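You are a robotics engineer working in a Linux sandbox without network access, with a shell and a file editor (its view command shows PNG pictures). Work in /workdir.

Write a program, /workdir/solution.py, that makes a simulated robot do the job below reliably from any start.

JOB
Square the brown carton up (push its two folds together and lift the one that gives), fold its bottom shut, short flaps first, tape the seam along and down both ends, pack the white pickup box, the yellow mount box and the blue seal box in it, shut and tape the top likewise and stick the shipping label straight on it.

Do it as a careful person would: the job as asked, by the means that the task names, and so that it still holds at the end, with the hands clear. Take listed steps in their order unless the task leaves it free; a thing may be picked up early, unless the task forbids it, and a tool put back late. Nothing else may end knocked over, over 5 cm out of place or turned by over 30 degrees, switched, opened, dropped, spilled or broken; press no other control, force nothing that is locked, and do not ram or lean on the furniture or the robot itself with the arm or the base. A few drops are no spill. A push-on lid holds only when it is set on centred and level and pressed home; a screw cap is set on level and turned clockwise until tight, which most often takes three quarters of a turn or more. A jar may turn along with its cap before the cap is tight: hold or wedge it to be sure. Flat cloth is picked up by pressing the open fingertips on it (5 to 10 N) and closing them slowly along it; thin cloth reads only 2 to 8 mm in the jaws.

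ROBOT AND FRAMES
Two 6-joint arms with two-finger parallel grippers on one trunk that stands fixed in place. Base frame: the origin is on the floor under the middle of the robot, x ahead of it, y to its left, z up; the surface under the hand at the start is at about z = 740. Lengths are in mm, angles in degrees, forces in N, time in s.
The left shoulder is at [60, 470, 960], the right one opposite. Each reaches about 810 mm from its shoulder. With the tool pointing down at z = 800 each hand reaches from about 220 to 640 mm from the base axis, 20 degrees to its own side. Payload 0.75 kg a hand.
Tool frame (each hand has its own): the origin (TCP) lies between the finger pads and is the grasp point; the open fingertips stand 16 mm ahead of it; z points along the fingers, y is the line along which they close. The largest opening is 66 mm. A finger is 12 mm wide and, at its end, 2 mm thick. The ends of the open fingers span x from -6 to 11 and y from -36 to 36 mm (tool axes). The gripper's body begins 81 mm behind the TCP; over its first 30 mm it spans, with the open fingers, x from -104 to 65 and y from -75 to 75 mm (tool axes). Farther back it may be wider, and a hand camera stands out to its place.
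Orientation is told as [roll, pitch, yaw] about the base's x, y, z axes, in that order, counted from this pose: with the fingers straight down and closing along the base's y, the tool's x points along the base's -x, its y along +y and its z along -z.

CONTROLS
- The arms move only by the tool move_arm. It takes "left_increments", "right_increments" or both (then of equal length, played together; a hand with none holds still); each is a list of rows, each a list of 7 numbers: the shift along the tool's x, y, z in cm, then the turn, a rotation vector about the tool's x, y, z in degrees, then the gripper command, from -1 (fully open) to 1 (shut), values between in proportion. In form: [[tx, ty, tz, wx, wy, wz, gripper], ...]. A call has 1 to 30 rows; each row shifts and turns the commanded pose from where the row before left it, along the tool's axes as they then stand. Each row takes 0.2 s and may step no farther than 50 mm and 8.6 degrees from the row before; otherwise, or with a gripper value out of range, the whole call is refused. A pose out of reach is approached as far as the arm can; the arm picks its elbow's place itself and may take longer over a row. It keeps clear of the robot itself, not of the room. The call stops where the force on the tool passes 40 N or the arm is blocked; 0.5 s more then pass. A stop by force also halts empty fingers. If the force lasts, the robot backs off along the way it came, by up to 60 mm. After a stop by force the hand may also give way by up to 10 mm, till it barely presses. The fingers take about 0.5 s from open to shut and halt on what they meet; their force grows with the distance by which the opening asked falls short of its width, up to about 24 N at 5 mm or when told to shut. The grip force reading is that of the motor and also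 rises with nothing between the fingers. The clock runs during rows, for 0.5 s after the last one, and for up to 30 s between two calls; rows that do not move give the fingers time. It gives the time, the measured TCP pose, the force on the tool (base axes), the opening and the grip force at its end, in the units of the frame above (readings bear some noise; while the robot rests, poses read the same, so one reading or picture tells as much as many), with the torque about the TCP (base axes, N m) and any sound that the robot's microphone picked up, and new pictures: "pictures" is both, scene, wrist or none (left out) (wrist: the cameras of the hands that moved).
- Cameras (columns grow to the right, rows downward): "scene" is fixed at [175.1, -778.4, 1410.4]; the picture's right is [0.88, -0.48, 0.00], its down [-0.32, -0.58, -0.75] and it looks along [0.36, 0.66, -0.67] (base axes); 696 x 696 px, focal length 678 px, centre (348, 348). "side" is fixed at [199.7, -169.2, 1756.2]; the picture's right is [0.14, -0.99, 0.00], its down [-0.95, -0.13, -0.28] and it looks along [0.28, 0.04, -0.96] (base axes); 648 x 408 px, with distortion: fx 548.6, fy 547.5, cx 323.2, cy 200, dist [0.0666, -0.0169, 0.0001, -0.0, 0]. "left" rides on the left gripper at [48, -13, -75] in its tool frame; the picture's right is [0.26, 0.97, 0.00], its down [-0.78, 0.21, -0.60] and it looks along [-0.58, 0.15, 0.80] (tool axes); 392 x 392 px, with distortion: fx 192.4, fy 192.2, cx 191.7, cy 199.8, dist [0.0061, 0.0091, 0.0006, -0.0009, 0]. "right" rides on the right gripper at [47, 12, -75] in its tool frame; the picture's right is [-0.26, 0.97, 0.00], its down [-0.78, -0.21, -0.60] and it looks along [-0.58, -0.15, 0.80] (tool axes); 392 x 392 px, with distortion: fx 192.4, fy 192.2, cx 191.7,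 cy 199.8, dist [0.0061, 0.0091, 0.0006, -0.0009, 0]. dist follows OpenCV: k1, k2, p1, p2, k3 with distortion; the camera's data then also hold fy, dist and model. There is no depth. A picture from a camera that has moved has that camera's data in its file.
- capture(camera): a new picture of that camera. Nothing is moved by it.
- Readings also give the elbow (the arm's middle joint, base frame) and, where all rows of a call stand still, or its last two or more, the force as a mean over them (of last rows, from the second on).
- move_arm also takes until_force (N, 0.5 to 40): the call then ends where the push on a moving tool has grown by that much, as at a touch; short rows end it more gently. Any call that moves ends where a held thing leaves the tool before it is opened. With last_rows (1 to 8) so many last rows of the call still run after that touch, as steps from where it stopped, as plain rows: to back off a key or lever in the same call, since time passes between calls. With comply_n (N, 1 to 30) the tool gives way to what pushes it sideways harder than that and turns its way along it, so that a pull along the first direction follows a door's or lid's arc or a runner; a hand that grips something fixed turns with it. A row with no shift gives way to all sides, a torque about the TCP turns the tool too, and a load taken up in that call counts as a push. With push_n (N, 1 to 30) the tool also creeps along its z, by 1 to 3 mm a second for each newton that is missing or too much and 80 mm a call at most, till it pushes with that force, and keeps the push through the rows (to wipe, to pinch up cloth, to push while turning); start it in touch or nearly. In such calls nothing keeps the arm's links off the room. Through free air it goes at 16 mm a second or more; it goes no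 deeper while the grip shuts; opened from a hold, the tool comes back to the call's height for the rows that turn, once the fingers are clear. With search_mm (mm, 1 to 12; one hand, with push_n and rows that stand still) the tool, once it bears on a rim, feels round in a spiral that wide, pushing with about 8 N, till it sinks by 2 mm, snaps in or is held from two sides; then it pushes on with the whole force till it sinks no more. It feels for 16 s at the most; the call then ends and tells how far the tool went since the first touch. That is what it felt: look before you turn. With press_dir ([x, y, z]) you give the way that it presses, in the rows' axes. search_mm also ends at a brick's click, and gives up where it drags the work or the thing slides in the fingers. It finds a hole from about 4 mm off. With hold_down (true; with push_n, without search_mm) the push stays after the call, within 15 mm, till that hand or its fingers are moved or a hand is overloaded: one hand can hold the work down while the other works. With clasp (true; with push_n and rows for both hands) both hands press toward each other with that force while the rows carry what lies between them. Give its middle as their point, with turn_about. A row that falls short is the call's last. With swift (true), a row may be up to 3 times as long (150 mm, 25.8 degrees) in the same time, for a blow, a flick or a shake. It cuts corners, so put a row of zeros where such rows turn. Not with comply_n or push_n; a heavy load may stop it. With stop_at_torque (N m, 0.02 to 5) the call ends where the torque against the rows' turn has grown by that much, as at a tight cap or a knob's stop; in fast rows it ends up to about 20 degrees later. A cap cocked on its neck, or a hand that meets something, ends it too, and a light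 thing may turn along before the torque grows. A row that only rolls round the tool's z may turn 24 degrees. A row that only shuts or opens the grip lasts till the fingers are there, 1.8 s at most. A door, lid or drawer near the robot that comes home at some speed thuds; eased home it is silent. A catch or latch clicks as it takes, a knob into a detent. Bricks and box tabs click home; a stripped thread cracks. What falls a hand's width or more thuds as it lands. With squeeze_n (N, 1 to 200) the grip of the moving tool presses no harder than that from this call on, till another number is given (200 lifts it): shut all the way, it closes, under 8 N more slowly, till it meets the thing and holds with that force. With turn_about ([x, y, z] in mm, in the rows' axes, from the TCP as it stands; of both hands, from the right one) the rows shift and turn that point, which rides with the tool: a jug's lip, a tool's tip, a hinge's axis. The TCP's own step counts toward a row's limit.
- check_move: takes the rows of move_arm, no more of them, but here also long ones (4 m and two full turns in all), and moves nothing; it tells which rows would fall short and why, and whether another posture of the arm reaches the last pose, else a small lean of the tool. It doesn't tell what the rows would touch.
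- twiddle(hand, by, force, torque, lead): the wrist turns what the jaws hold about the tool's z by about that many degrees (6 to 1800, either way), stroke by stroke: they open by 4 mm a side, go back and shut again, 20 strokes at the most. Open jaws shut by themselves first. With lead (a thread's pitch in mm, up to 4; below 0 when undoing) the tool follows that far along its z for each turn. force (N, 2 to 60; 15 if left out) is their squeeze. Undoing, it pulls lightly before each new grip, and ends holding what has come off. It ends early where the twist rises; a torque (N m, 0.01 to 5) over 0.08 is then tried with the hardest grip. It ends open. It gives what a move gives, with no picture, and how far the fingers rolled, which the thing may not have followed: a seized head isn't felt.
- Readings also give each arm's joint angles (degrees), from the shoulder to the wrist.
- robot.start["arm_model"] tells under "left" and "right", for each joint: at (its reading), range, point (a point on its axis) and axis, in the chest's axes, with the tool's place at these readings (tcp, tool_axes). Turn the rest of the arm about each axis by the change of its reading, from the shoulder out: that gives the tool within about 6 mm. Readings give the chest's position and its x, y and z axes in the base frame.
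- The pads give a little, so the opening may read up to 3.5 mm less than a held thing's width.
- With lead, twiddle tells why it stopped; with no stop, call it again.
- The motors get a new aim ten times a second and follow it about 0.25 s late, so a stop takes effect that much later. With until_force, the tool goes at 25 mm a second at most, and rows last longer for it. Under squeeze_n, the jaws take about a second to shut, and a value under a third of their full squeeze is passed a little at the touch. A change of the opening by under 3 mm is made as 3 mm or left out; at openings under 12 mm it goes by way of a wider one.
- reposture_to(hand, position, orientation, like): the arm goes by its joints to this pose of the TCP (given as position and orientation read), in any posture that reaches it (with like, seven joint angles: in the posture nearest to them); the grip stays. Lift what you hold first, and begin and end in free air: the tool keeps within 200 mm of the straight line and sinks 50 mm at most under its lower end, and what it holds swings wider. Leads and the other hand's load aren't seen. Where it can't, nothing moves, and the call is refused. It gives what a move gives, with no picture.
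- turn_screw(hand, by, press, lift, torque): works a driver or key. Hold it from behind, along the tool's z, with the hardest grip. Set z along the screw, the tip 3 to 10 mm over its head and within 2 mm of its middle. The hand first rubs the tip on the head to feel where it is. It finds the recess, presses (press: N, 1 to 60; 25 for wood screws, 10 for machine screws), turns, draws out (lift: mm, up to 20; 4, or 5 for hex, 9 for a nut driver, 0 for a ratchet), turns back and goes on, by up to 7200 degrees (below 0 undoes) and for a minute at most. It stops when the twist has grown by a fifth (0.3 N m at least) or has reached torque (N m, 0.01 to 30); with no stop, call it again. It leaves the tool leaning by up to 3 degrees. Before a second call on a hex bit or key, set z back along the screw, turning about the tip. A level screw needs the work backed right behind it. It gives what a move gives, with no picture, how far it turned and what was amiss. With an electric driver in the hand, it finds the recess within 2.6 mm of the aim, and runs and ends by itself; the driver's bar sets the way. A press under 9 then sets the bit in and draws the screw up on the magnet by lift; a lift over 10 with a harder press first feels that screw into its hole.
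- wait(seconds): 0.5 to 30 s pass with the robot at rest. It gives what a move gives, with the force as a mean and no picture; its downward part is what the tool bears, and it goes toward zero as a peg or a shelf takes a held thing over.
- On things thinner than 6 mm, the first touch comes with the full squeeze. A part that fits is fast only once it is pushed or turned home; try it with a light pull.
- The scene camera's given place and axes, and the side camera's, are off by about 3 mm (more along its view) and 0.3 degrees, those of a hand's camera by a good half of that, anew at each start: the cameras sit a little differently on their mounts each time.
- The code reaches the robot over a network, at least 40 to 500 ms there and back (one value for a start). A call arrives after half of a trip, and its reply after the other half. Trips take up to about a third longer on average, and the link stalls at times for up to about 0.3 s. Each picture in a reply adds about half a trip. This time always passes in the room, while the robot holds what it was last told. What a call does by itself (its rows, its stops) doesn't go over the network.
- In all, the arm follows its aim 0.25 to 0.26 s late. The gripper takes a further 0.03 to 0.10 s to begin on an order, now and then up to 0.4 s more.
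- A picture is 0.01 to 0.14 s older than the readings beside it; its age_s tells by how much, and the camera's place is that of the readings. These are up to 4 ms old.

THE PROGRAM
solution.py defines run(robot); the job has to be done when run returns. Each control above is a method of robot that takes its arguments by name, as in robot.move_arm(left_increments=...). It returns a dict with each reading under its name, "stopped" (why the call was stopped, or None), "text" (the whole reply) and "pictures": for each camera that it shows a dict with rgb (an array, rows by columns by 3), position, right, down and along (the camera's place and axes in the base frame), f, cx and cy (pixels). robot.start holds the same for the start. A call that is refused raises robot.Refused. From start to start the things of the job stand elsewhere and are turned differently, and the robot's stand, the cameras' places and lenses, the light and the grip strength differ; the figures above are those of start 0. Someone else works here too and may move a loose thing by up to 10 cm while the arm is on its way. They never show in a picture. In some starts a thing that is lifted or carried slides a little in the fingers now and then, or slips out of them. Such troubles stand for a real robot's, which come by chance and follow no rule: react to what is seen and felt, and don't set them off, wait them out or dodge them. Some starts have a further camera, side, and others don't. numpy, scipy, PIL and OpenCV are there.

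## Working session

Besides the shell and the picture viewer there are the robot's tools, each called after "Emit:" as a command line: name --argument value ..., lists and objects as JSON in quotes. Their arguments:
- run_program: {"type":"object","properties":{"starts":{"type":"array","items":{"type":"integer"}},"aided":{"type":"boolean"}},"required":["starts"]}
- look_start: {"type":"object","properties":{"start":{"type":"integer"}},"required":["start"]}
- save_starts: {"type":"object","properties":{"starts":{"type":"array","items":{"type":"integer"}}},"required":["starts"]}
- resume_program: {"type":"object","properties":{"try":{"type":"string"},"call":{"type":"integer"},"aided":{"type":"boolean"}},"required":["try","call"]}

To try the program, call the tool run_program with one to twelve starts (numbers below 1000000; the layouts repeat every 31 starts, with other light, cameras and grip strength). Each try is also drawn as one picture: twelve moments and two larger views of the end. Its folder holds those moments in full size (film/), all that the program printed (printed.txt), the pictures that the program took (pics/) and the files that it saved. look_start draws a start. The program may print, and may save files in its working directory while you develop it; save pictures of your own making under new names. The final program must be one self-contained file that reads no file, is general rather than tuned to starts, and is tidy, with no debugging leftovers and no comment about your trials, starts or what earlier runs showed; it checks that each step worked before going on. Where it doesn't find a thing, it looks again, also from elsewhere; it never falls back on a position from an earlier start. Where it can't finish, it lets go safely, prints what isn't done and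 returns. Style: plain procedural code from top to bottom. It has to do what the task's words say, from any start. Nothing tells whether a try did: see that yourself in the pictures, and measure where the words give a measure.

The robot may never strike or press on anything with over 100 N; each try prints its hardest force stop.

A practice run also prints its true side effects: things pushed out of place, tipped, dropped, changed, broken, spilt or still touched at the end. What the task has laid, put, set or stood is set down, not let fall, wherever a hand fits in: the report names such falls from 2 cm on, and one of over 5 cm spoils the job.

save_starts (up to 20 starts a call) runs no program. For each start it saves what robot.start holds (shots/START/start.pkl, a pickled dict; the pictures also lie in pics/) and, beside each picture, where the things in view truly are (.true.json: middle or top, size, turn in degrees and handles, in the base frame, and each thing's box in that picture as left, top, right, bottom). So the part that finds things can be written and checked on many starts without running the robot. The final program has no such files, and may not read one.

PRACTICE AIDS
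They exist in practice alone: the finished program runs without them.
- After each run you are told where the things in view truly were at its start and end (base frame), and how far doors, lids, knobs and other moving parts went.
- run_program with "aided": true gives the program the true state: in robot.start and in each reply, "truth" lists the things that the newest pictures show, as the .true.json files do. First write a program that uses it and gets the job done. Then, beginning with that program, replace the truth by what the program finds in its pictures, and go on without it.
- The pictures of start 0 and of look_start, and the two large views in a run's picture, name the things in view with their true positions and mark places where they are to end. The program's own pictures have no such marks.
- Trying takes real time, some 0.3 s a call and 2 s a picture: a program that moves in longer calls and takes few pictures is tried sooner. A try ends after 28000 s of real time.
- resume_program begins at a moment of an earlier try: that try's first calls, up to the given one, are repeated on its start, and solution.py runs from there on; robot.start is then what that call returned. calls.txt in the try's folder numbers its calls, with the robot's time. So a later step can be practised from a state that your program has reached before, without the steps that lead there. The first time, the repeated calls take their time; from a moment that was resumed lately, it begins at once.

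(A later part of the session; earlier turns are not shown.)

```bash
cd /workdir; python3 -c "
import json,pickle
for i in range(31):
    names={}
    for c in ['scene','side','left','right']:
        try: d=json.load(open(f'shots/{i}/pics/000_{c}.true.json'))
        except Exception as e: continue
        for t in d['things']: names[t['name']]=t
    s=pickle.load(open(f'shots/{i}/start.pkl','rb'))
    print(i,list(s['pictures']), s['pictures']['scene']['position'], s['pictures']['scene']['f'], s['chest position'], s['left_position'],s['right_position'])
    for n in names:
        t=names[n]
        if 'moves' in t: continue
        print('    ',n,t.get('centre',t.get('top')),t['size'],t['yaw'],t.get('foot_top_z'),t.get('handles',''))
" | head -260
python3 -c "
from PIL import Image
im=Image.open('/workdir/shots/0/pics/000_scene.png'); im.resize((1392,1392),Image.LANCZOS).save('/tmp/a.png')
im.crop((400,100,696,480)).resize((1184,1520),Image.LANCZOS).save('/tmp/b.png')
"
```

```text
0 ['scene', 'right', 'left', 'side'] [ 175.1 -778.4 1410.4] 678.4 [-0.0, 0.1, 960.0] [345.4, 70.0, 1013.6] [331.1, -254.8, 1072.8]
     brown carton [502.0, -70.0, 742.0] [220.0, 101.0, 4.0] -75.0 [740.0, 743.0] 
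     white pickup box [441.0, -453.0, 757.0] [110.0, 40.0, 34.0] 178.0 [740.0, 774.0] 
     brown carton inside [458.0, -81.0, 818.0] [208.0, 138.0] -75.0 None 
     yellow mount box [413.0, 248.0, 760.0] [85.0, 46.0, 40.0] -18.0 [740.0, 780.0] 
     blue seal box [373.0, 132.0, 755.0] [56.0, 56.0, 30.0] -160.0 [740.0, 770.0] 
     shipping label [555.0, -451.0, 815.0] [76.0, 114.0, 0.0] -97.0 [814.0, 816.0] 
     red tape gun [615.0, 232.0, 769.0] [307.0, 125.0, 58.0] -83.0 [740.0, 798.0] [[585.0, 322.0, 769.0]]
1 ['scene', 'right', 'left', 'side'] [ -226.1 -1695.   2270.9] 956.1 [-0.1, 0.0, 960.1] [351.2, 26.8, 1003.8] [457.2, -340.1, 1026.3]
     brown carton [434.0, -104.0, 742.0] [220.0, 101.0, 4.0] -70.0 [740.0, 743.0] 
     white pickup box [380.0, -488.0, 757.0] [110.0, 40.0, 34.0] -118.0 [740.0, 774.0] 
     brown carton inside [392.0, -119.0, 818.0] [208.0, 138.0] -70.0 None 
     yellow mount box [325.0, 210.0, 760.0] [85.0, 46.0, 40.0] 48.0 [740.0, 780.0] 
     blue seal box [310.0, 308.0, 755.0] [56.0, 56.0, 30.0] -84.0 [740.0, 770.0] 
     shipping label [520.0, -428.0, 815.0] [76.0, 114.0, 0.0] -123.0 [814.0, 816.0] 
     label feeder [541.0, -442.0, 777.0] [120.0, 118.0, 75.0] -123.0 [740.0, 815.0] 
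     red tape gun [475.0, 234.0, 769.0] [307.0, 125.0, 58.0] -98.0 [740.0, 798.0] [[470.0, 329.0, 769.0]]
2 ['scene', 'right', 'left', 'side'] [ 319.3  560.2 1469.8] 764.6 [0.2, 0.0, 960.1] [282.9, 57.2, 1078.0] [477.6, -335.2, 990.0]
     brown carton [405.0, -81.0, 742.0] [220.0, 101.0, 4.0] -77.0 [740.0, 743.0] 
     white pickup box [318.0, -412.0, 757.0] [110.0, 40.0, 34.0] -163.0 [740.0, 774.0] 
     brown carton inside [362.0, -92.0, 818.0] [208.0, 138.0] -77.0 None 
     yellow mount box [306.0, 227.0, 760.0] [85.0, 46.0, 40.0] -35.0 [740.0, 780.0] 
     blue seal box [303.0, 104.0, 755.0] [56.0, 56.0, 30.0] -80.0 [740.0, 770.0] 
     shipping label [443.0, -417.0, 815.0] [76.0, 114.0, 0.0] -95.0 [814.0, 816.0] 
     label feeder [469.0, -420.0, 777.0] [120.0, 118.0, 75.0] -95.0 [740.0, 815.0] 
     leaflet [703.0, -263.0, 873.0] [420.0, 193.0, 265.0] -106.0 [740.0, 1005.0] 
3 ['scene', 'right', 'left', 'side'] [ 601.5 -768.1 1514.5] 750.0 [0.0, 0.1, 960.1] [343.3, 78.5, 975.3] [353.8, -222.1, 1042.7]
     white pickup box [340.0, -482.0, 757.0] [110.0, 40.0, 34.0] 82.0 [740.0, 774.0] 
     brown carton inside [356.0, -34.0, 818.0] [208.0, 138.0] -97.0 None 
     yellow mount box [386.0, 313.0, 760.0] [85.0, 46.0, 40.0] -56.0 [740.0, 780.0] 
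     blue seal box [302.0, 142.0, 755.0] [56.0, 56.0, 30.0] 148.0 [740.0, 770.0] 
     shipping label [460.0, -442.0, 815.0] [76.0, 114.0, 0.0] -90.0 [814.0, 816.0] 
4 ['scene', 'right', 'left', 'side'] [ 129.7 -733.1 1462.3] 873.3 [-0.2, 0.0, 960.1] [284.5, 49.5, 1077.2] [311.9, -164.6, 1069.2]
     white pickup box [287.0, -346.0, 757.0] [110.0, 40.0, 34.0] -19.0 [740.0, 774.0] 
     brown carton inside [435.0, -28.0, 818.0] [208.0, 138.0] -112.0 None 
     yellow mount box [249.0, 361.0, 760.0] [85.0, 46.0, 40.0] -107.0 [740.0, 780.0] 
     blue seal box [251.0, 14.0, 755.0] [56.0, 56.0, 30.0] -152.0 [740.0, 770.0] 
     shipping label [444.0, -408.0, 815.0] [76.0, 114.0, 0.0] -91.0 [814.0, 816.0] 
     red tape gun [394.0, 294.0, 769.0] [307.0, 125.0, 58.0] -89.0 [740.0, 798.0] [[374.0, 387.0, 769.0]]
     label feeder [470.0, -408.0, 777.0] [120.0, 118.0, 75.0] -91.0 [740.0, 815.0] 
5 ['scene', 'right', 'left', 'side'] [ 268.1 -793.5 1418.5] 678.5 [0.2, -0.1, 960.1] [347.6, 56.3, 991.5] [354.9, -219.8, 1023.1]
     white pickup box [364.0, -401.0, 757.0] [110.0, 40.0, 34.0] 100.0 [740.0, 774.0] 
     brown carton inside [415.0, -75.0, 818.0] [208.0, 138.0] -90.0 None 
     yellow mount box [383.0, 258.0, 760.0] [85.0, 46.0, 40.0] -71.0 [740.0, 780.0] 
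     blue seal box [341.0, 111.0, 755.0] [56.0, 56.0, 30.0] -126.0 [740.0, 770.0] 
     shipping label [490.0, -450.0, 815.0] [76.0, 114.0, 0.0] -90.0 [814.0, 816.0] 
     red tape gun [524.0, 231.0, 769.0] [307.0, 125.0, 58.0] -80.0 [740.0, 798.0] [[491.0, 320.0, 769.0]]
6 ['scene', 'right', 'left', 'side'] [   51.8 -1027.8  1662.2] 956.1 [0.0, 0.2, 960.1] [287.7, 14.1, 1060.3] [344.4, -236.1, 1033.0]
     white pickup box [442.0, -482.0, 757.0] [110.0, 40.0, 34.0] 73.0 [740.0, 774.0] 
     brown carton inside [466.0, -101.0, 818.0] [208.0, 138.0] -105.0 None 
     yellow mount box [405.0, 211.0, 760.0] [85.0, 46.0, 40.0] 155.0 [740.0, 780.0] 
     blue seal box [411.0, 115.0, 755.0] [56.0, 56.0, 30.0] 85.0 [740.0, 770.0] 
     shipping label [613.0, -426.0, 815.0] [76.0, 114.0, 0.0] -96.0 [814.0, 816.0] 
7 ['scene', 'right', 'left', 'side'] [ 947.3 -471.6 1557.1] 727.2 [-0.0, -0.1, 959.9] [370.0, 192.5, 1018.2] [336.5, -103.3, 988.7]
     white pickup box [398.0, -383.0, 757.0] [110.0, 40.0, 34.0] 113.0 [740.0, 774.0] 
     brown carton inside [415.0, 75.0, 818.0] [208.0, 138.0] -90.0 None 
     yellow mount box [371.0, 434.0, 760.0] [85.0, 46.0, 40.0] 31.0 [740.0, 780.0] 
     blue seal box [345.0, 225.0, 755.0] [56.0, 56.0, 30.0] -74.0 [740.0, 770.0] 
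     shipping label [490.0, -300.0, 815.0] [76.0, 114.0, 0.0] -90.0 [814.0, 816.0] 
     red tape gun [524.0, 381.0, 769.0] [307.0, 125.0, 58.0] -80.0 [740.0, 798.0] [[491.0, 470.0, 769.0]]
8 ['scene', 'right', 'left', 'side'] [ 176.2  745.8 1385.9] 860.9 [-0.1, -0.0, 960.0] [321.8, 144.7, 1047.7] [324.9, -138.0, 1047.5]
     brown carton [443.0, 37.0, 742.0] [220.0, 101.0, 4.0] -80.0 [740.0, 743.0] 
     white pickup box [434.0, -318.0, 757.0] [110.0, 40.0, 34.0] -114.0 [740.0, 774.0] 
     brown carton inside [399.0, 29.0, 818.0] [208.0, 138.0] -80.0 None 
     yellow mount box [485.0, 354.0, 760.0] [85.0, 46.0, 40.0] -49.0 [740.0, 780.0] 
     blue seal box [413.0, 200.0, 755.0] [56.0, 56.0, 30.0] -87.0 [740.0, 770.0] 
     shipping label [607.0, -313.0, 815.0] [76.0, 114.0, 0.0] -113.0 [814.0, 816.0] 
9 ['scene', 'right', 'left', 'side'] [-417.1 1596.3 2124.2] 956.1 [0.1, 0.1, 960.1] [341.7, 87.8, 1040.9] [266.5, -110.7, 1067.0]
     brown carton [402.0, -1.0, 742.0] [220.0, 101.0, 4.0] -88.0 [740.0, 743.0] 
     white pickup box [359.0, -340.0, 757.0] [110.0, 40.0, 34.0] -74.0 [740.0, 774.0] 
     brown carton inside [358.0, -3.0, 818.0] [208.0, 138.0] -88.0 None 
     yellow mount box [294.0, 331.0, 760.0] [85.0, 46.0, 40.0] 106.0 [740.0, 780.0] 
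     blue seal box [379.0, 214.0, 755.0] [56.0, 56.0, 30.0] -120.0 [740.0, 770.0] 
     shipping label [485.0, -380.0, 815.0] [76.0, 114.0, 0.0] -99.0 [814.0, 816.0] 
     red tape gun [516.0, 339.0, 769.0] [307.0, 125.0, 58.0] -82.0 [740.0, 798.0] [[486.0, 429.0, 769.0]]
     leaflet [675.0, -55.0, 873.0] [420.0, 193.0, 265.0] -94.0 [740.0, 1005.0] 
10 ['scene', 'right', 'left', 'side'] [ 957.2 -243.6 1594.8] 673.8 [-0.3, 0.1, 959.9] [286.9, -4.2, 947.8] [387.9, -320.5, 1075.2]
     white pickup box [309.0, -508.0, 757.0] [110.0, 40.0, 34.0] -71.0 [740.0, 774.0] 
     brown carton inside [344.0, -109.0, 818.0] [208.0, 138.0] -87.0 None 
     yellow mount box [366.0, 218.0, 760.0] [85.0, 46.0, 40.0] 34.0 [740.0, 780.0] 
     blue seal box [341.0, 96.0, 755.0] [56.0, 56.0, 30.0] -35.0 [740.0, 770.0] 
     shipping label [568.0, -398.0, 815.0] [76.0, 114.0, 0.0] -95.0 [814.0, 816.0] 
     label feeder [594.0, -400.0, 777.0] [120.0, 118.0, 75.0] -95.0 [740.0, 815.0] 
     red tape gun [549.0, 230.0, 769.0] [307.0, 125.0, 58.0] -78.0 [740.0, 798.0] [[512.0, 317.0, 769.0]]
11 ['scene', 'right', 'left', 'side'] [ 331.6  -94.8 1761. ] 736.9 [-0.1, 0.0, 959.8] [312.2, 166.7, 1050.7] [318.3, -152.3, 1063.5]
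     brown carton [438.0, 26.0, 742.0] [220.0, 101.0, 4.0] -88.0 [740.0, 743.0] 
     white pickup box [414.0, -323.0, 757.0] [110.0, 40.0, 34.0] -148.0 [740.0, 774.0] 
     brown carton inside [394.0, 25.0, 818.0] [208.0, 138.0] -88.0 None 
     yellow mount box [362.0, 305.0, 760.0] [85.0, 46.0, 40.0] 116.0 [740.0, 780.0] 
     blue seal box [354.0, 201.0, 755.0] [56.0, 56.0, 30.0] -170.0 [740.0, 770.0] 
     shipping label [575.0, -299.0, 815.0] [76.0, 114.0, 0.0] -72.0 [814.0, 816.0] 
     red tape gun [541.0, 344.0, 769.0] [307.0, 125.0, 58.0] -75.0 [740.0, 798.0] [[501.0, 430.0, 769.0]]
     label feeder [600.0, -291.0, 777.0] [120.0, 118.0, 75.0] -72.0 [740.0, 815.0] 
12 ['scene', 'right', 'left', 'side'] [ 162.6 1084.8 1661.3] 956.1 [-0.1, 0.1, 959.9] [378.4, 174.6, 975.9] [268.8, -104.6, 1058.3]
     brown carton [417.0, 6.0, 742.0] [220.0, 101.0, 4.0] -112.0 [740.0, 743.0] 
     white pickup box [289.0, -322.0, 757.0] [110.0, 40.0, 34.0] -85.0 [740.0, 774.0] 
     brown carton inside [375.0, 22.0, 818.0] [208.0, 138.0] -112.0 None 
     yellow mount box [343.0, 438.0, 760.0] [85.0, 46.0, 40.0] 130.0 [740.0, 780.0] 
     blue seal box [317.0, 235.0, 755.0] [56.0, 56.0, 30.0] -102.0 [740.0, 770.0] 
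     shipping label [571.0, -317.0, 815.0] [76.0, 114.0, 0.0] -68.0 [814.0, 816.0] 
     red tape gun [497.0, 347.0, 769.0] [307.0, 125.0, 58.0] -84.0 [740.0, 798.0] [[470.0, 439.0, 769.0]]
     leaflet [773.0, 8.0, 873.0] [420.0, 193.0, 265.0] -97.0 [740.0, 1005.0] 
13 ['scene', 'right', 'left', 'side'] [-383.3  414.8 1699.4] 956.1 [-0.0, 0.1, 960.0] [286.6, 29.6, 1052.4] [399.3, -360.7, 988.5]
     brown carton [394.0, -102.0, 742.0] [220.0, 101.0, 4.0] -60.0 [740.0, 743.0] 
     white pickup box [357.0, -459.0, 757.0] [110.0, 40.0, 34.0] -115.0 [740.0, 774.0] 
     brown carton inside [355.0, -124.0, 818.0] [208.0, 138.0] -60.0 None 
     yellow mount box [320.0, 206.0, 760.0] [85.0, 46.0, 40.0] -63.0 [740.0, 780.0] 
     blue seal box [336.0, 86.0, 755.0] [56.0, 56.0, 30.0] -145.0 [740.0, 770.0] 
     shipping label [480.0, -476.0, 815.0] [76.0, 114.0, 0.0] -60.0 [814.0, 816.0] 
     label feeder [502.0, -463.0, 777.0] [120.0, 118.0, 75.0] -60.0 [740.0, 815.0] 
     leaflet [759.0, -278.0, 873.0] [420.0, 193.0, 265.0] -80.0 [740.0, 1005.0] 
14 ['scene', 'right', 'left', 'side'] [ 109.7 -793.6 1478.3] 840.4 [-0.1, 0.1, 960.1] [287.9, 2.8, 1035.9] [351.8, -328.4, 991.8]
     brown carton [404.0, -140.0, 742.0] [220.0, 101.0, 4.0] -81.0 [740.0, 743.0] 
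     white pickup box [308.0, -471.0, 757.0] [110.0, 40.0, 34.0] 161.0 [740.0, 774.0] 
     brown carton inside [360.0, -147.0, 818.0] [208.0, 138.0] -81.0 None 
     yellow mount box [356.0, 218.0, 760.0] [85.0, 46.0, 40.0] 136.0 [740.0, 780.0] 
     blue seal box [317.0, 65.0, 755.0] [56.0, 56.0, 30.0] 16.0 [740.0, 770.0] 
     shipping label [482.0, -496.0, 815.0] [76.0, 114.0, 0.0] -120.0 [814.0, 816.0] 
     label feeder [504.0, -509.0, 777.0] [120.0, 118.0, 75.0] -120.0 [740.0, 815.0] 
15 ['scene', 'right', 'left', 'side'] [1015.1 -230.5 1444.1] 653.8 [-0.0, -0.1, 960.0] [351.0, 28.5, 983.4] [375.6, -327.8, 987.1]
     white pickup box [278.0, -506.0, 757.0] [110.0, 40.0, 34.0] -69.0 [740.0, 774.0] 
     brown carton inside [258.0, -63.0, 818.0] [208.0, 138.0] -95.0 None 
     yellow mount box [242.0, 258.0, 760.0] [85.0, 46.0, 40.0] 99.0 [740.0, 780.0] 
     blue seal box [313.0, 110.0, 755.0] [56.0, 56.0, 30.0] -77.0 [740.0, 770.0] 
     shipping label [395.0, -454.0, 815.0] [76.0, 114.0, 0.0] -75.0 [814.0, 816.0] 
     label feeder [420.0, -447.0, 777.0] [120.0, 118.0, 75.0] -75.0 [740.0, 815.0] 
     leaflet [646.0, -59.0, 873.0] [420.0, 193.0, 265.0] -88.0 [740.0, 1005.0] 
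16 ['scene', 'right', 'left', 'side'] [1023.5 -205.1 1598.8] 686.1 [0.0, 0.0, 960.1] [350.8, 30.1, 988.7] [345.5, -234.8, 1060.9]
     white pickup box [391.0, -503.0, 757.0] [110.0, 40.0, 34.0] -72.0 [740.0, 774.0] 
     brown carton inside [441.0, -83.0, 818.0] [208.0, 138.0] -78.0 None 
     yellow mount box [398.0, 240.0, 760.0] [85.0, 46.0, 40.0] -95.0 [740.0, 780.0] 
     blue seal box [364.0, 99.0, 755.0] [56.0, 56.0, 30.0] -164.0 [740.0, 770.0] 
     shipping label [599.0, -444.0, 815.0] [76.0, 114.0, 0.0] -75.0 [814.0, 816.0] 
     red tape gun [556.0, 228.0, 769.0] [307.0, 125.0, 58.0] -85.0 [740.0, 798.0] [[530.0, 320.0, 769.0]]
     label feeder [624.0, -437.0, 777.0] [120.0, 118.0, 75.0] -75.0 [740.0, 815.0] 
17 ['scene', 'right', 'left', 'side'] [1015.9 -444.4 1465.3] 782.9 [0.0, -0.0, 960.1] [339.8, 93.8, 1014.5] [453.5, -362.2, 1019.9]
     brown carton [421.0, -64.0, 742.0] [220.0, 101.0, 4.0] -65.0 [740.0, 743.0] 
     white pickup box [322.0, -371.0, 757.0] [110.0, 40.0, 34.0] -96.0 [740.0, 774.0] 
     brown carton inside [381.0, -83.0, 818.0] [208.0, 138.0] -65.0 None 
     yellow mount box [380.0, 226.0, 760.0] [85.0, 46.0, 40.0] -128.0 [740.0, 780.0] 
     blue seal box [306.0, 120.0, 755.0] [56.0, 56.0, 30.0] -23.0 [740.0, 770.0] 
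     shipping label [552.0, -402.0, 815.0] [76.0, 114.0, 0.0] -125.0 [814.0, 816.0] 
     label feeder [574.0, -417.0, 777.0] [120.0, 118.0, 75.0] -125.0 [740.0, 815.0] 
18 ['scene', 'right', 'left', 'side'] [ -58.9 -903.1 2265.2] 956.1 [0.0, 0.1, 960.1] [333.2, 117.2, 1038.2] [368.1, -268.9, 1004.5]
     brown carton [345.0, -29.0, 742.0] [220.0, 101.0, 4.0] -75.0 [740.0, 743.0] 
     white pickup box [321.0, -395.0, 757.0] [110.0, 40.0, 34.0] -105.0 [740.0, 774.0] 
     brown carton inside [302.0, -40.0, 818.0] [208.0, 138.0] -75.0 None 
     yellow mount box [346.0, 365.0, 760.0] [85.0, 46.0, 40.0] -126.0 [740.0, 780.0] 
     blue seal box [357.0, 181.0, 755.0] [56.0, 56.0, 30.0] -74.0 [740.0, 770.0] 
     shipping label [413.0, -402.0, 815.0] [76.0, 114.0, 0.0] -85.0 [814.0, 816.0] 
     label feeder [438.0, -400.0, 777.0] [120.0, 118.0, 75.0] -85.0 [740.0, 815.0] 
19 ['scene', 'right', 'left', 'side'] [   98.3 -1059.   1709. ] 956.1 [-0.0, -0.0, 960.3] [352.1, 9.7, 1007.3] [358.3, -298.5, 1001.3]
     brown carton [469.0, -138.0, 742.0] [220.0, 101.0, 4.0] -92.0 [740.0, 743.0] 
     white pickup box [404.0, -515.0, 757.0] [110.0, 40.0, 34.0] -95.0 [740.0, 774.0] 
     brown carton inside [425.0, -137.0, 818.0] [208.0, 138.0] -92.0 None 
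     yellow mount box [388.0, 218.0, 760.0] [85.0, 46.0, 40.0] 142.0 [740.0, 780.0] 
     blue seal box [374.0, 72.0, 755.0] [56.0, 56.0, 30.0] -106.0 [740.0, 770.0] 
     shipping label [555.0, -466.0, 815.0] [76.0, 114.0, 0.0] -88.0 [814.0, 816.0] 
     label feeder [581.0, -465.0, 777.0] [120.0, 118.0, 75.0] -88.0 [740.0, 815.0] 
20 ['scene', 'right', 'left', 'side'] [ 252.5  686.9 1441. ] 813.3 [-0.2, 0.1, 960.1] [343.1, 77.7, 974.3] [448.9, -389.6, 1062.0]
     brown carton [325.0, -45.0, 742.0] [220.0, 101.0, 4.0] -74.0 [740.0, 743.0] 
     white pickup box [343.0, -509.0, 757.0] [110.0, 40.0, 34.0] 0.0 [740.0, 774.0] 
     brown carton inside [283.0, -57.0, 818.0] [208.0, 138.0] -74.0 None 
     yellow mount box [245.0, 324.0, 760.0] [85.0, 46.0, 40.0] 91.0 [740.0, 780.0] 
     blue seal box [241.0, 217.0, 755.0] [56.0, 56.0, 30.0] 30.0 [740.0, 770.0] 
     shipping label [366.0, -390.0, 815.0] [76.0, 114.0, 0.0] -77.0 [814.0, 816.0] 
     label feeder [391.0, -384.0, 777.0] [120.0, 118.0, 75.0] -77.0 [740.0, 815.0] 
     red tape gun [456.0, 269.0, 769.0] [307.0, 125.0, 58.0] -78.0 [740.0, 798.0] [[419.0, 357.0, 769.0]]
21 ['scene', 'right', 'left', 'side'] [ 536.9  574.8 1439.2] 841.3 [-0.0, -0.1, 960.1] [286.9, -15.8, 977.3] [296.9, -376.2, 1056.5]
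     brown carton [449.0, -217.0, 742.0] [220.0, 101.0, 4.0] -179.0 [740.0, 743.0] 
     white pickup box [295.0, -518.0, 757.0] [110.0, 40.0, 34.0] -58.0 [740.0, 774.0] 
     brown carton inside [448.0, -173.0, 818.0] [208.0, 138.0] -179.0 None 
     yellow mount box [284.0, 25.0, 760.0] [85.0, 46.0, 40.0] 2.0 [740.0, 780.0] 
     blue seal box [277.0, 211.0, 755.0] [56.0, 56.0, 30.0] 98.0 [740.0, 770.0] 
     shipping label [390.0, -450.0, 815.0] [76.0, 114.0, 0.0] -90.0 [814.0, 816.0] 
     label feeder [416.0, -450.0, 777.0] [120.0, 118.0, 75.0] -90.0 [740.0, 815.0] 
     red tape gun [424.0, 231.0, 769.0] [307.0, 125.0, 58.0] -80.0 [740.0, 798.0] [[391.0, 320.0, 769.0]]
22 ['scene', 'right', 'left', 'side'] [-137.2 -122.5 2122.9] 886.3 [-0.0, 0.2, 960.0] [350.7, 26.9, 976.4] [348.9, -228.4, 1036.4]
     brown carton [379.0, -60.0, 742.0] [220.0, 101.0, 4.0] -81.0 [740.0, 743.0] 
     white pickup box [508.0, -560.0, 757.0] [110.0, 40.0, 34.0] 161.0 [740.0, 774.0] 
     brown carton inside [335.0, -67.0, 818.0] [208.0, 138.0] -81.0 None 
     yellow mount box [357.0, 274.0, 760.0] [85.0, 46.0, 40.0] -64.0 [740.0, 780.0] 
     blue seal box [370.0, 150.0, 755.0] [56.0, 56.0, 30.0] 146.0 [740.0, 770.0] 
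     shipping label [485.0, -411.0, 815.0] [76.0, 114.0, 0.0] -94.0 [814.0, 816.0] 
     red tape gun [518.0, 256.0, 769.0] [307.0, 125.0, 58.0] -86.0 [740.0, 798.0] [[494.0, 348.0, 769.0]]
     label feeder [511.0, -413.0, 777.0] [120.0, 118.0, 75.0] -94.0 [740.0, 815.0] 
23 ['scene', 'right', 'left', 'side'] [ 245.6 -672.  1574.6] 761.7 [0.0, 0.2, 960.0] [327.2, 132.6, 1057.4] [267.0, -109.7, 1072.0]
     white pickup box [386.0, -423.0, 757.0] [110.0, 40.0, 34.0] -34.0 [740.0, 774.0] 
     brown carton inside [431.0, 12.0, 818.0] [208.0, 138.0] -112.0 None 
     yellow mount box [351.0, 438.0, 760.0] [85.0, 46.0, 40.0] 174.0 [740.0, 780.0] 
     blue seal box [350.0, 303.0, 755.0] [56.0, 56.0, 30.0] -168.0 [740.0, 770.0] 
     shipping label [605.0, -334.0, 815.0] [76.0, 114.0, 0.0] -111.0 [814.0, 816.0] 
     red tape gun [514.0, 346.0, 769.0] [307.0, 125.0, 58.0] -99.0 [740.0, 798.0] [[512.0, 441.0, 769.0]]
24 ['scene', 'right', 'left', 'side'] [ 880.5 -616.7 1409.8] 762.0 [-0.1, 0.1, 960.1] [351.0, 25.1, 991.0] [351.3, -418.2, 987.3]
     white pickup box [292.0, -427.0, 757.0] [110.0, 40.0, 34.0] -131.0 [740.0, 774.0] 
     brown carton inside [234.0, -105.0, 818.0] [208.0, 138.0] -84.0 None 
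     yellow mount box [286.0, 255.0, 760.0] [85.0, 46.0, 40.0] 59.0 [740.0, 780.0] 
     blue seal box [253.0, 100.0, 755.0] [56.0, 56.0, 30.0] -148.0 [740.0, 770.0] 
     shipping label [494.0, -435.0, 815.0] [76.0, 114.0, 0.0] -95.0 [814.0, 816.0] 
     label feeder [520.0, -437.0, 777.0] [120.0, 118.0, 75.0] -95.0 [740.0, 815.0] 
     red tape gun [454.0, 227.0, 769.0] [307.0, 125.0, 58.0] -86.0 [740.0, 798.0] [[430.0, 319.0, 769.0]]
25 ['scene', 'right', 'left', 'side'] [ 315.2  609.7 1349.9] 691.4 [-0.1, -0.1, 959.8] [284.9, -33.0, 978.9] [321.2, -399.1, 1048.1]
     brown carton [390.0, -167.0, 742.0] [220.0, 101.0, 4.0] -71.0 [740.0, 743.0] 
     white pickup box [315.0, -540.0, 757.0] [110.0, 40.0, 34.0] -84.0 [740.0, 774.0] 
     brown carton inside [348.0, -181.0, 818.0] [208.0, 138.0] -71.0 None 
     yellow mount box [321.0, 192.0, 760.0] [85.0, 46.0, 40.0] 78.0 [740.0, 780.0] 
     blue seal box [393.0, 10.0, 755.0] [56.0, 56.0, 30.0] -176.0 [740.0, 770.0] 
     shipping label [543.0, -460.0, 815.0] [76.0, 114.0, 0.0] -91.0 [814.0, 816.0] 
     label feeder [569.0, -461.0, 777.0] [120.0, 118.0, 75.0] -91.0 [740.0, 815.0] 
     red tape gun [550.0, 174.0, 769.0] [307.0, 125.0, 58.0] -94.0 [740.0, 798.0] [[538.0, 269.0, 769.0]]
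26 ['scene', 'right', 'left', 'side'] [ 312.1 -184.3 1779.8] 765.8 [0.2, -0.2, 959.9] [319.3, 151.5, 1045.1] [322.6, -139.6, 999.0]
     white pickup box [380.0, -408.0, 757.0] [110.0, 40.0, 34.0] 44.0 [740.0, 774.0] 
     brown carton inside [414.0, 39.0, 818.0] [208.0, 138.0] -90.0 None 
     yellow mount box [368.0, 284.0, 760.0] [85.0, 46.0, 40.0] -10.0 [740.0, 780.0] 
     blue seal box [388.0, 191.0, 755.0] [56.0, 56.0, 30.0] 168.0 [740.0, 770.0] 
     shipping label [490.0, -350.0, 815.0] [76.0, 114.0, 0.0] -90.0 [814.0, 816.0] 
     label feeder [516.0, -350.0, 777.0] [120.0, 118.0, 75.0] -90.0 [740.0, 815.0] 
     red tape gun [524.0, 331.0, 769.0] [307.0, 125.0, 58.0] -80.0 [740.0, 798.0] [[491.0, 420.0, 769.0]]
27 ['scene', 'right', 'left', 'side'] [  19.9 -513.4 1657.3] 743.8 [0.2, 0.0, 960.1] [285.1, 41.8, 1068.4] [384.1, -279.1, 990.1]
     white pickup box [347.0, -466.0, 757.0] [110.0, 40.0, 34.0] 74.0 [740.0, 774.0] 
     brown carton inside [344.0, -86.0, 818.0] [208.0, 138.0] -98.0 None 
     yellow mount box [317.0, 345.0, 760.0] [85.0, 46.0, 40.0] -43.0 [740.0, 780.0] 
     blue seal box [335.0, 95.0, 755.0] [56.0, 56.0, 30.0] -144.0 [740.0, 770.0] 
     shipping label [555.0, -363.0, 815.0] [76.0, 114.0, 0.0] -101.0 [814.0, 816.0] 
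     label feeder [581.0, -368.0, 777.0] [120.0, 118.0, 75.0] -101.0 [740.0, 815.0] 
28 ['scene', 'right', 'left', 'side'] [ 868.5  109.7 1663.8] 629.0 [0.1, -0.1, 959.8] [286.3, -17.9, 947.2] [319.2, -332.1, 1020.1]
     brown carton [410.0, -148.0, 742.0] [220.0, 101.0, 4.0] -85.0 [740.0, 743.0] 
     white pickup box [392.0, -447.0, 757.0] [110.0, 40.0, 34.0] 177.0 [740.0, 774.0] 
     brown carton inside [365.0, -152.0, 818.0] [208.0, 138.0] -85.0 None 
     yellow mount box [300.0, 214.0, 760.0] [85.0, 46.0, 40.0] 137.0 [740.0, 780.0] 
     blue seal box [281.0, 71.0, 755.0] [56.0, 56.0, 30.0] -1.0 [740.0, 770.0] 
     shipping label [532.0, -512.0, 815.0] [76.0, 114.0, 0.0] -111.0 [814.0, 816.0] 
     red tape gun [469.0, 198.0, 769.0] [307.0, 125.0, 58.0] -72.0 [740.0, 798.0] [[424.0, 282.0, 769.0]]
     label feeder [556.0, -521.0, 777.0] [120.0, 118.0, 75.0] -111.0 [740.0, 815.0] 
29 ['scene', 'right', 'left', 'side'] [  63.  -814.  1422.5] 876.0 [-0.1, -0.0, 959.6] [288.3, 4.2, 1054.1] [343.9, -277.6, 1080.4]
     white pickup box [389.0, -457.0, 757.0] [110.0, 40.0, 34.0] -48.0 [740.0, 774.0] 
     brown carton inside [380.0, -105.0, 818.0] [208.0, 138.0] -95.0 None 
     yellow mount box [403.0, 304.0, 760.0] [85.0, 46.0, 40.0] -122.0 [740.0, 780.0] 
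     blue seal box [335.0, 63.0, 755.0] [56.0, 56.0, 30.0] -11.0 [740.0, 770.0] 
     shipping label [492.0, -496.0, 815.0] [76.0, 114.0, 0.0] -90.0 [814.0, 816.0] 
30 ['scene', 'right', 'left', 'side'] [ -142.6 -1106.7  1517.9] 956.1 [-0.1, 0.0, 960.0] [287.5, -1.6, 947.4] [409.5, -358.6, 1051.2]
     white pickup box [340.0, -550.0, 757.0] [110.0, 40.0, 34.0] 18.0 [740.0, 774.0] 
     brown carton inside [415.0, -125.0, 818.0] [208.0, 138.0] -90.0 None 
     yellow mount box [348.0, 178.0, 760.0] [85.0, 46.0, 40.0] -154.0 [740.0, 780.0] 
     blue seal box [327.0, 30.0, 755.0] [56.0, 56.0, 30.0] 56.0 [740.0, 770.0] 
     shipping label [490.0, -500.0, 815.0] [76.0, 114.0, 0.0] -90.0 [814.0, 816.0] 
     label feeder [516.0, -500.0, 777.0] [120.0, 118.0, 75.0] -90.0 [740.0, 815.0] 
     red tape gun [524.0, 181.0, 769.0] [307.0, 125.0, 58.0] -80.0 [740.0, 798.0] [[491.0, 270.0, 769.0]]
```

View /tmp/a.png

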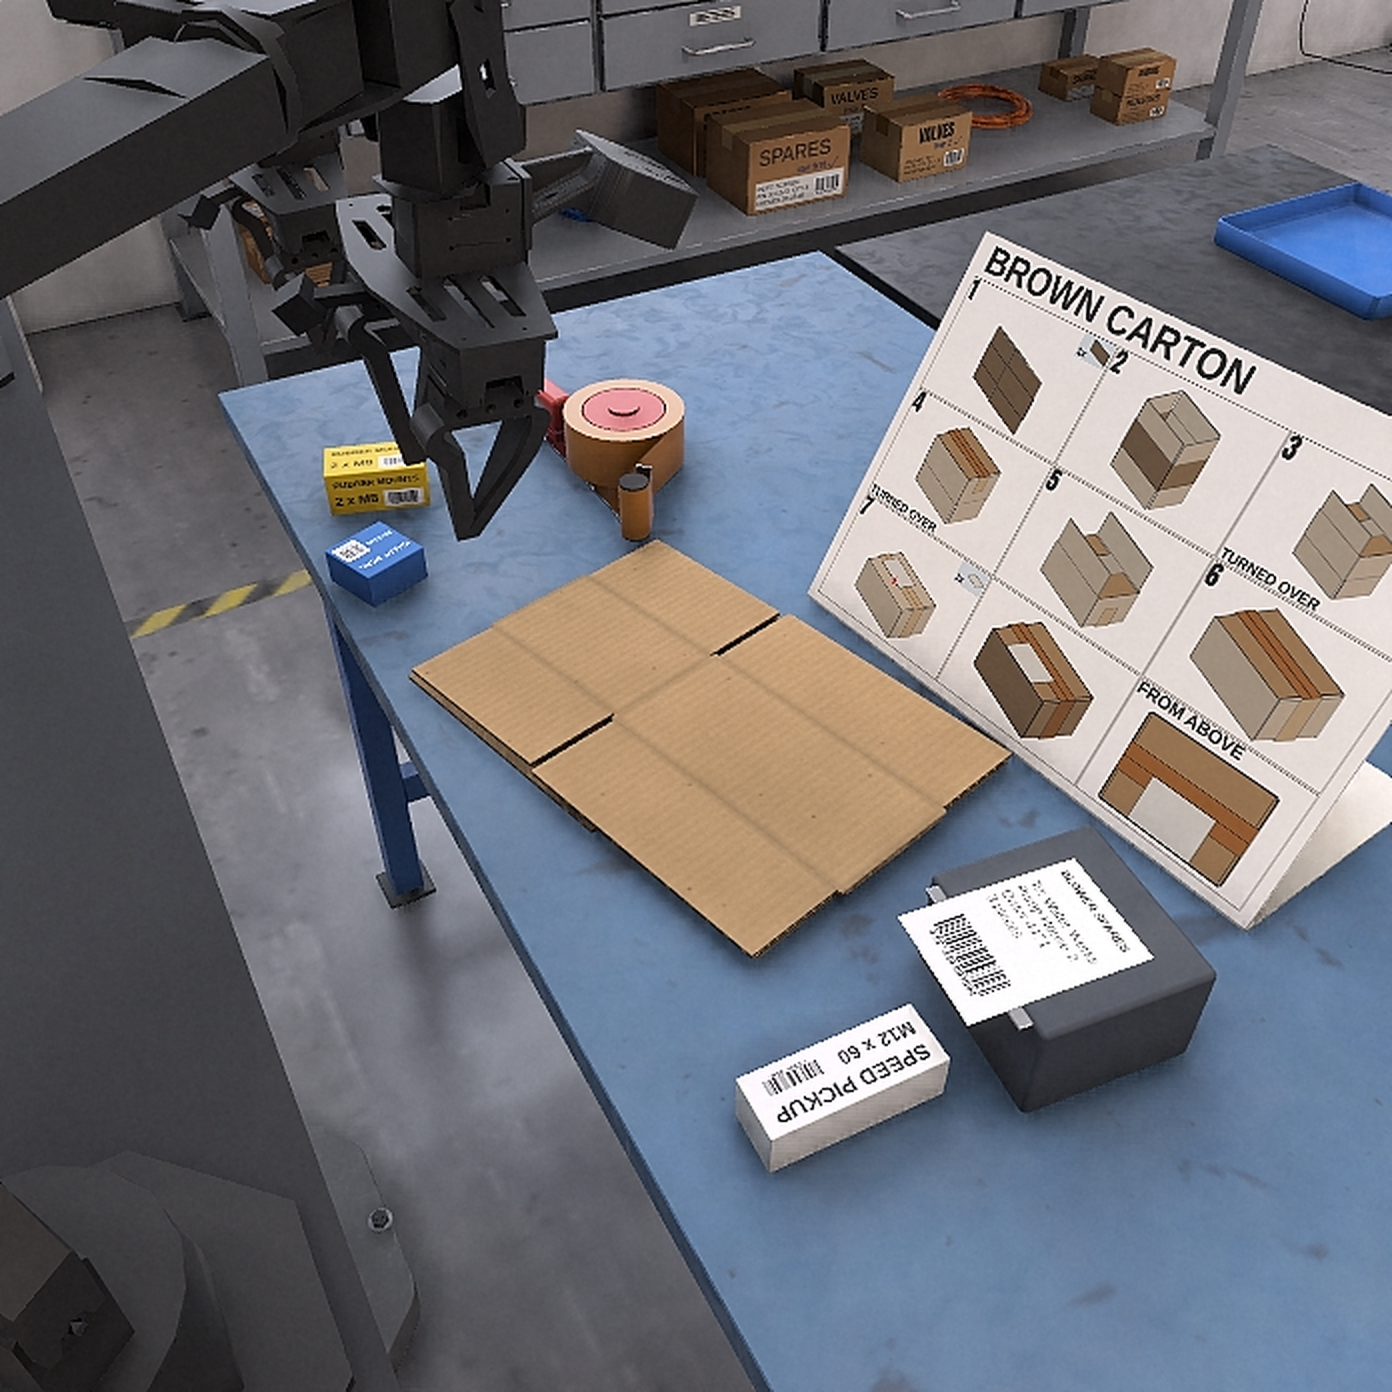

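```bash
cd /workdir; python3 -c "
from PIL import Image, ImageDraw
W=400
for k,rng in enumerate([range(0,16),range(16,31)]):
    M=Image.new('RGB',(W*4,W*4))
    for j,i in enumerate(rng):
        im=Image.open(f'shots/{i}/pics/000_scene.png').resize((W,W),Image.LANCZOS)
        ImageDraw.Draw(im).text((4,4),str(i),fill=(255,255,0))
        M.paste(im,((j%4)*W,(j//4)*W))
    M.save(f'/tmp/m{k}.png')
"
```

```text
(no output)
```

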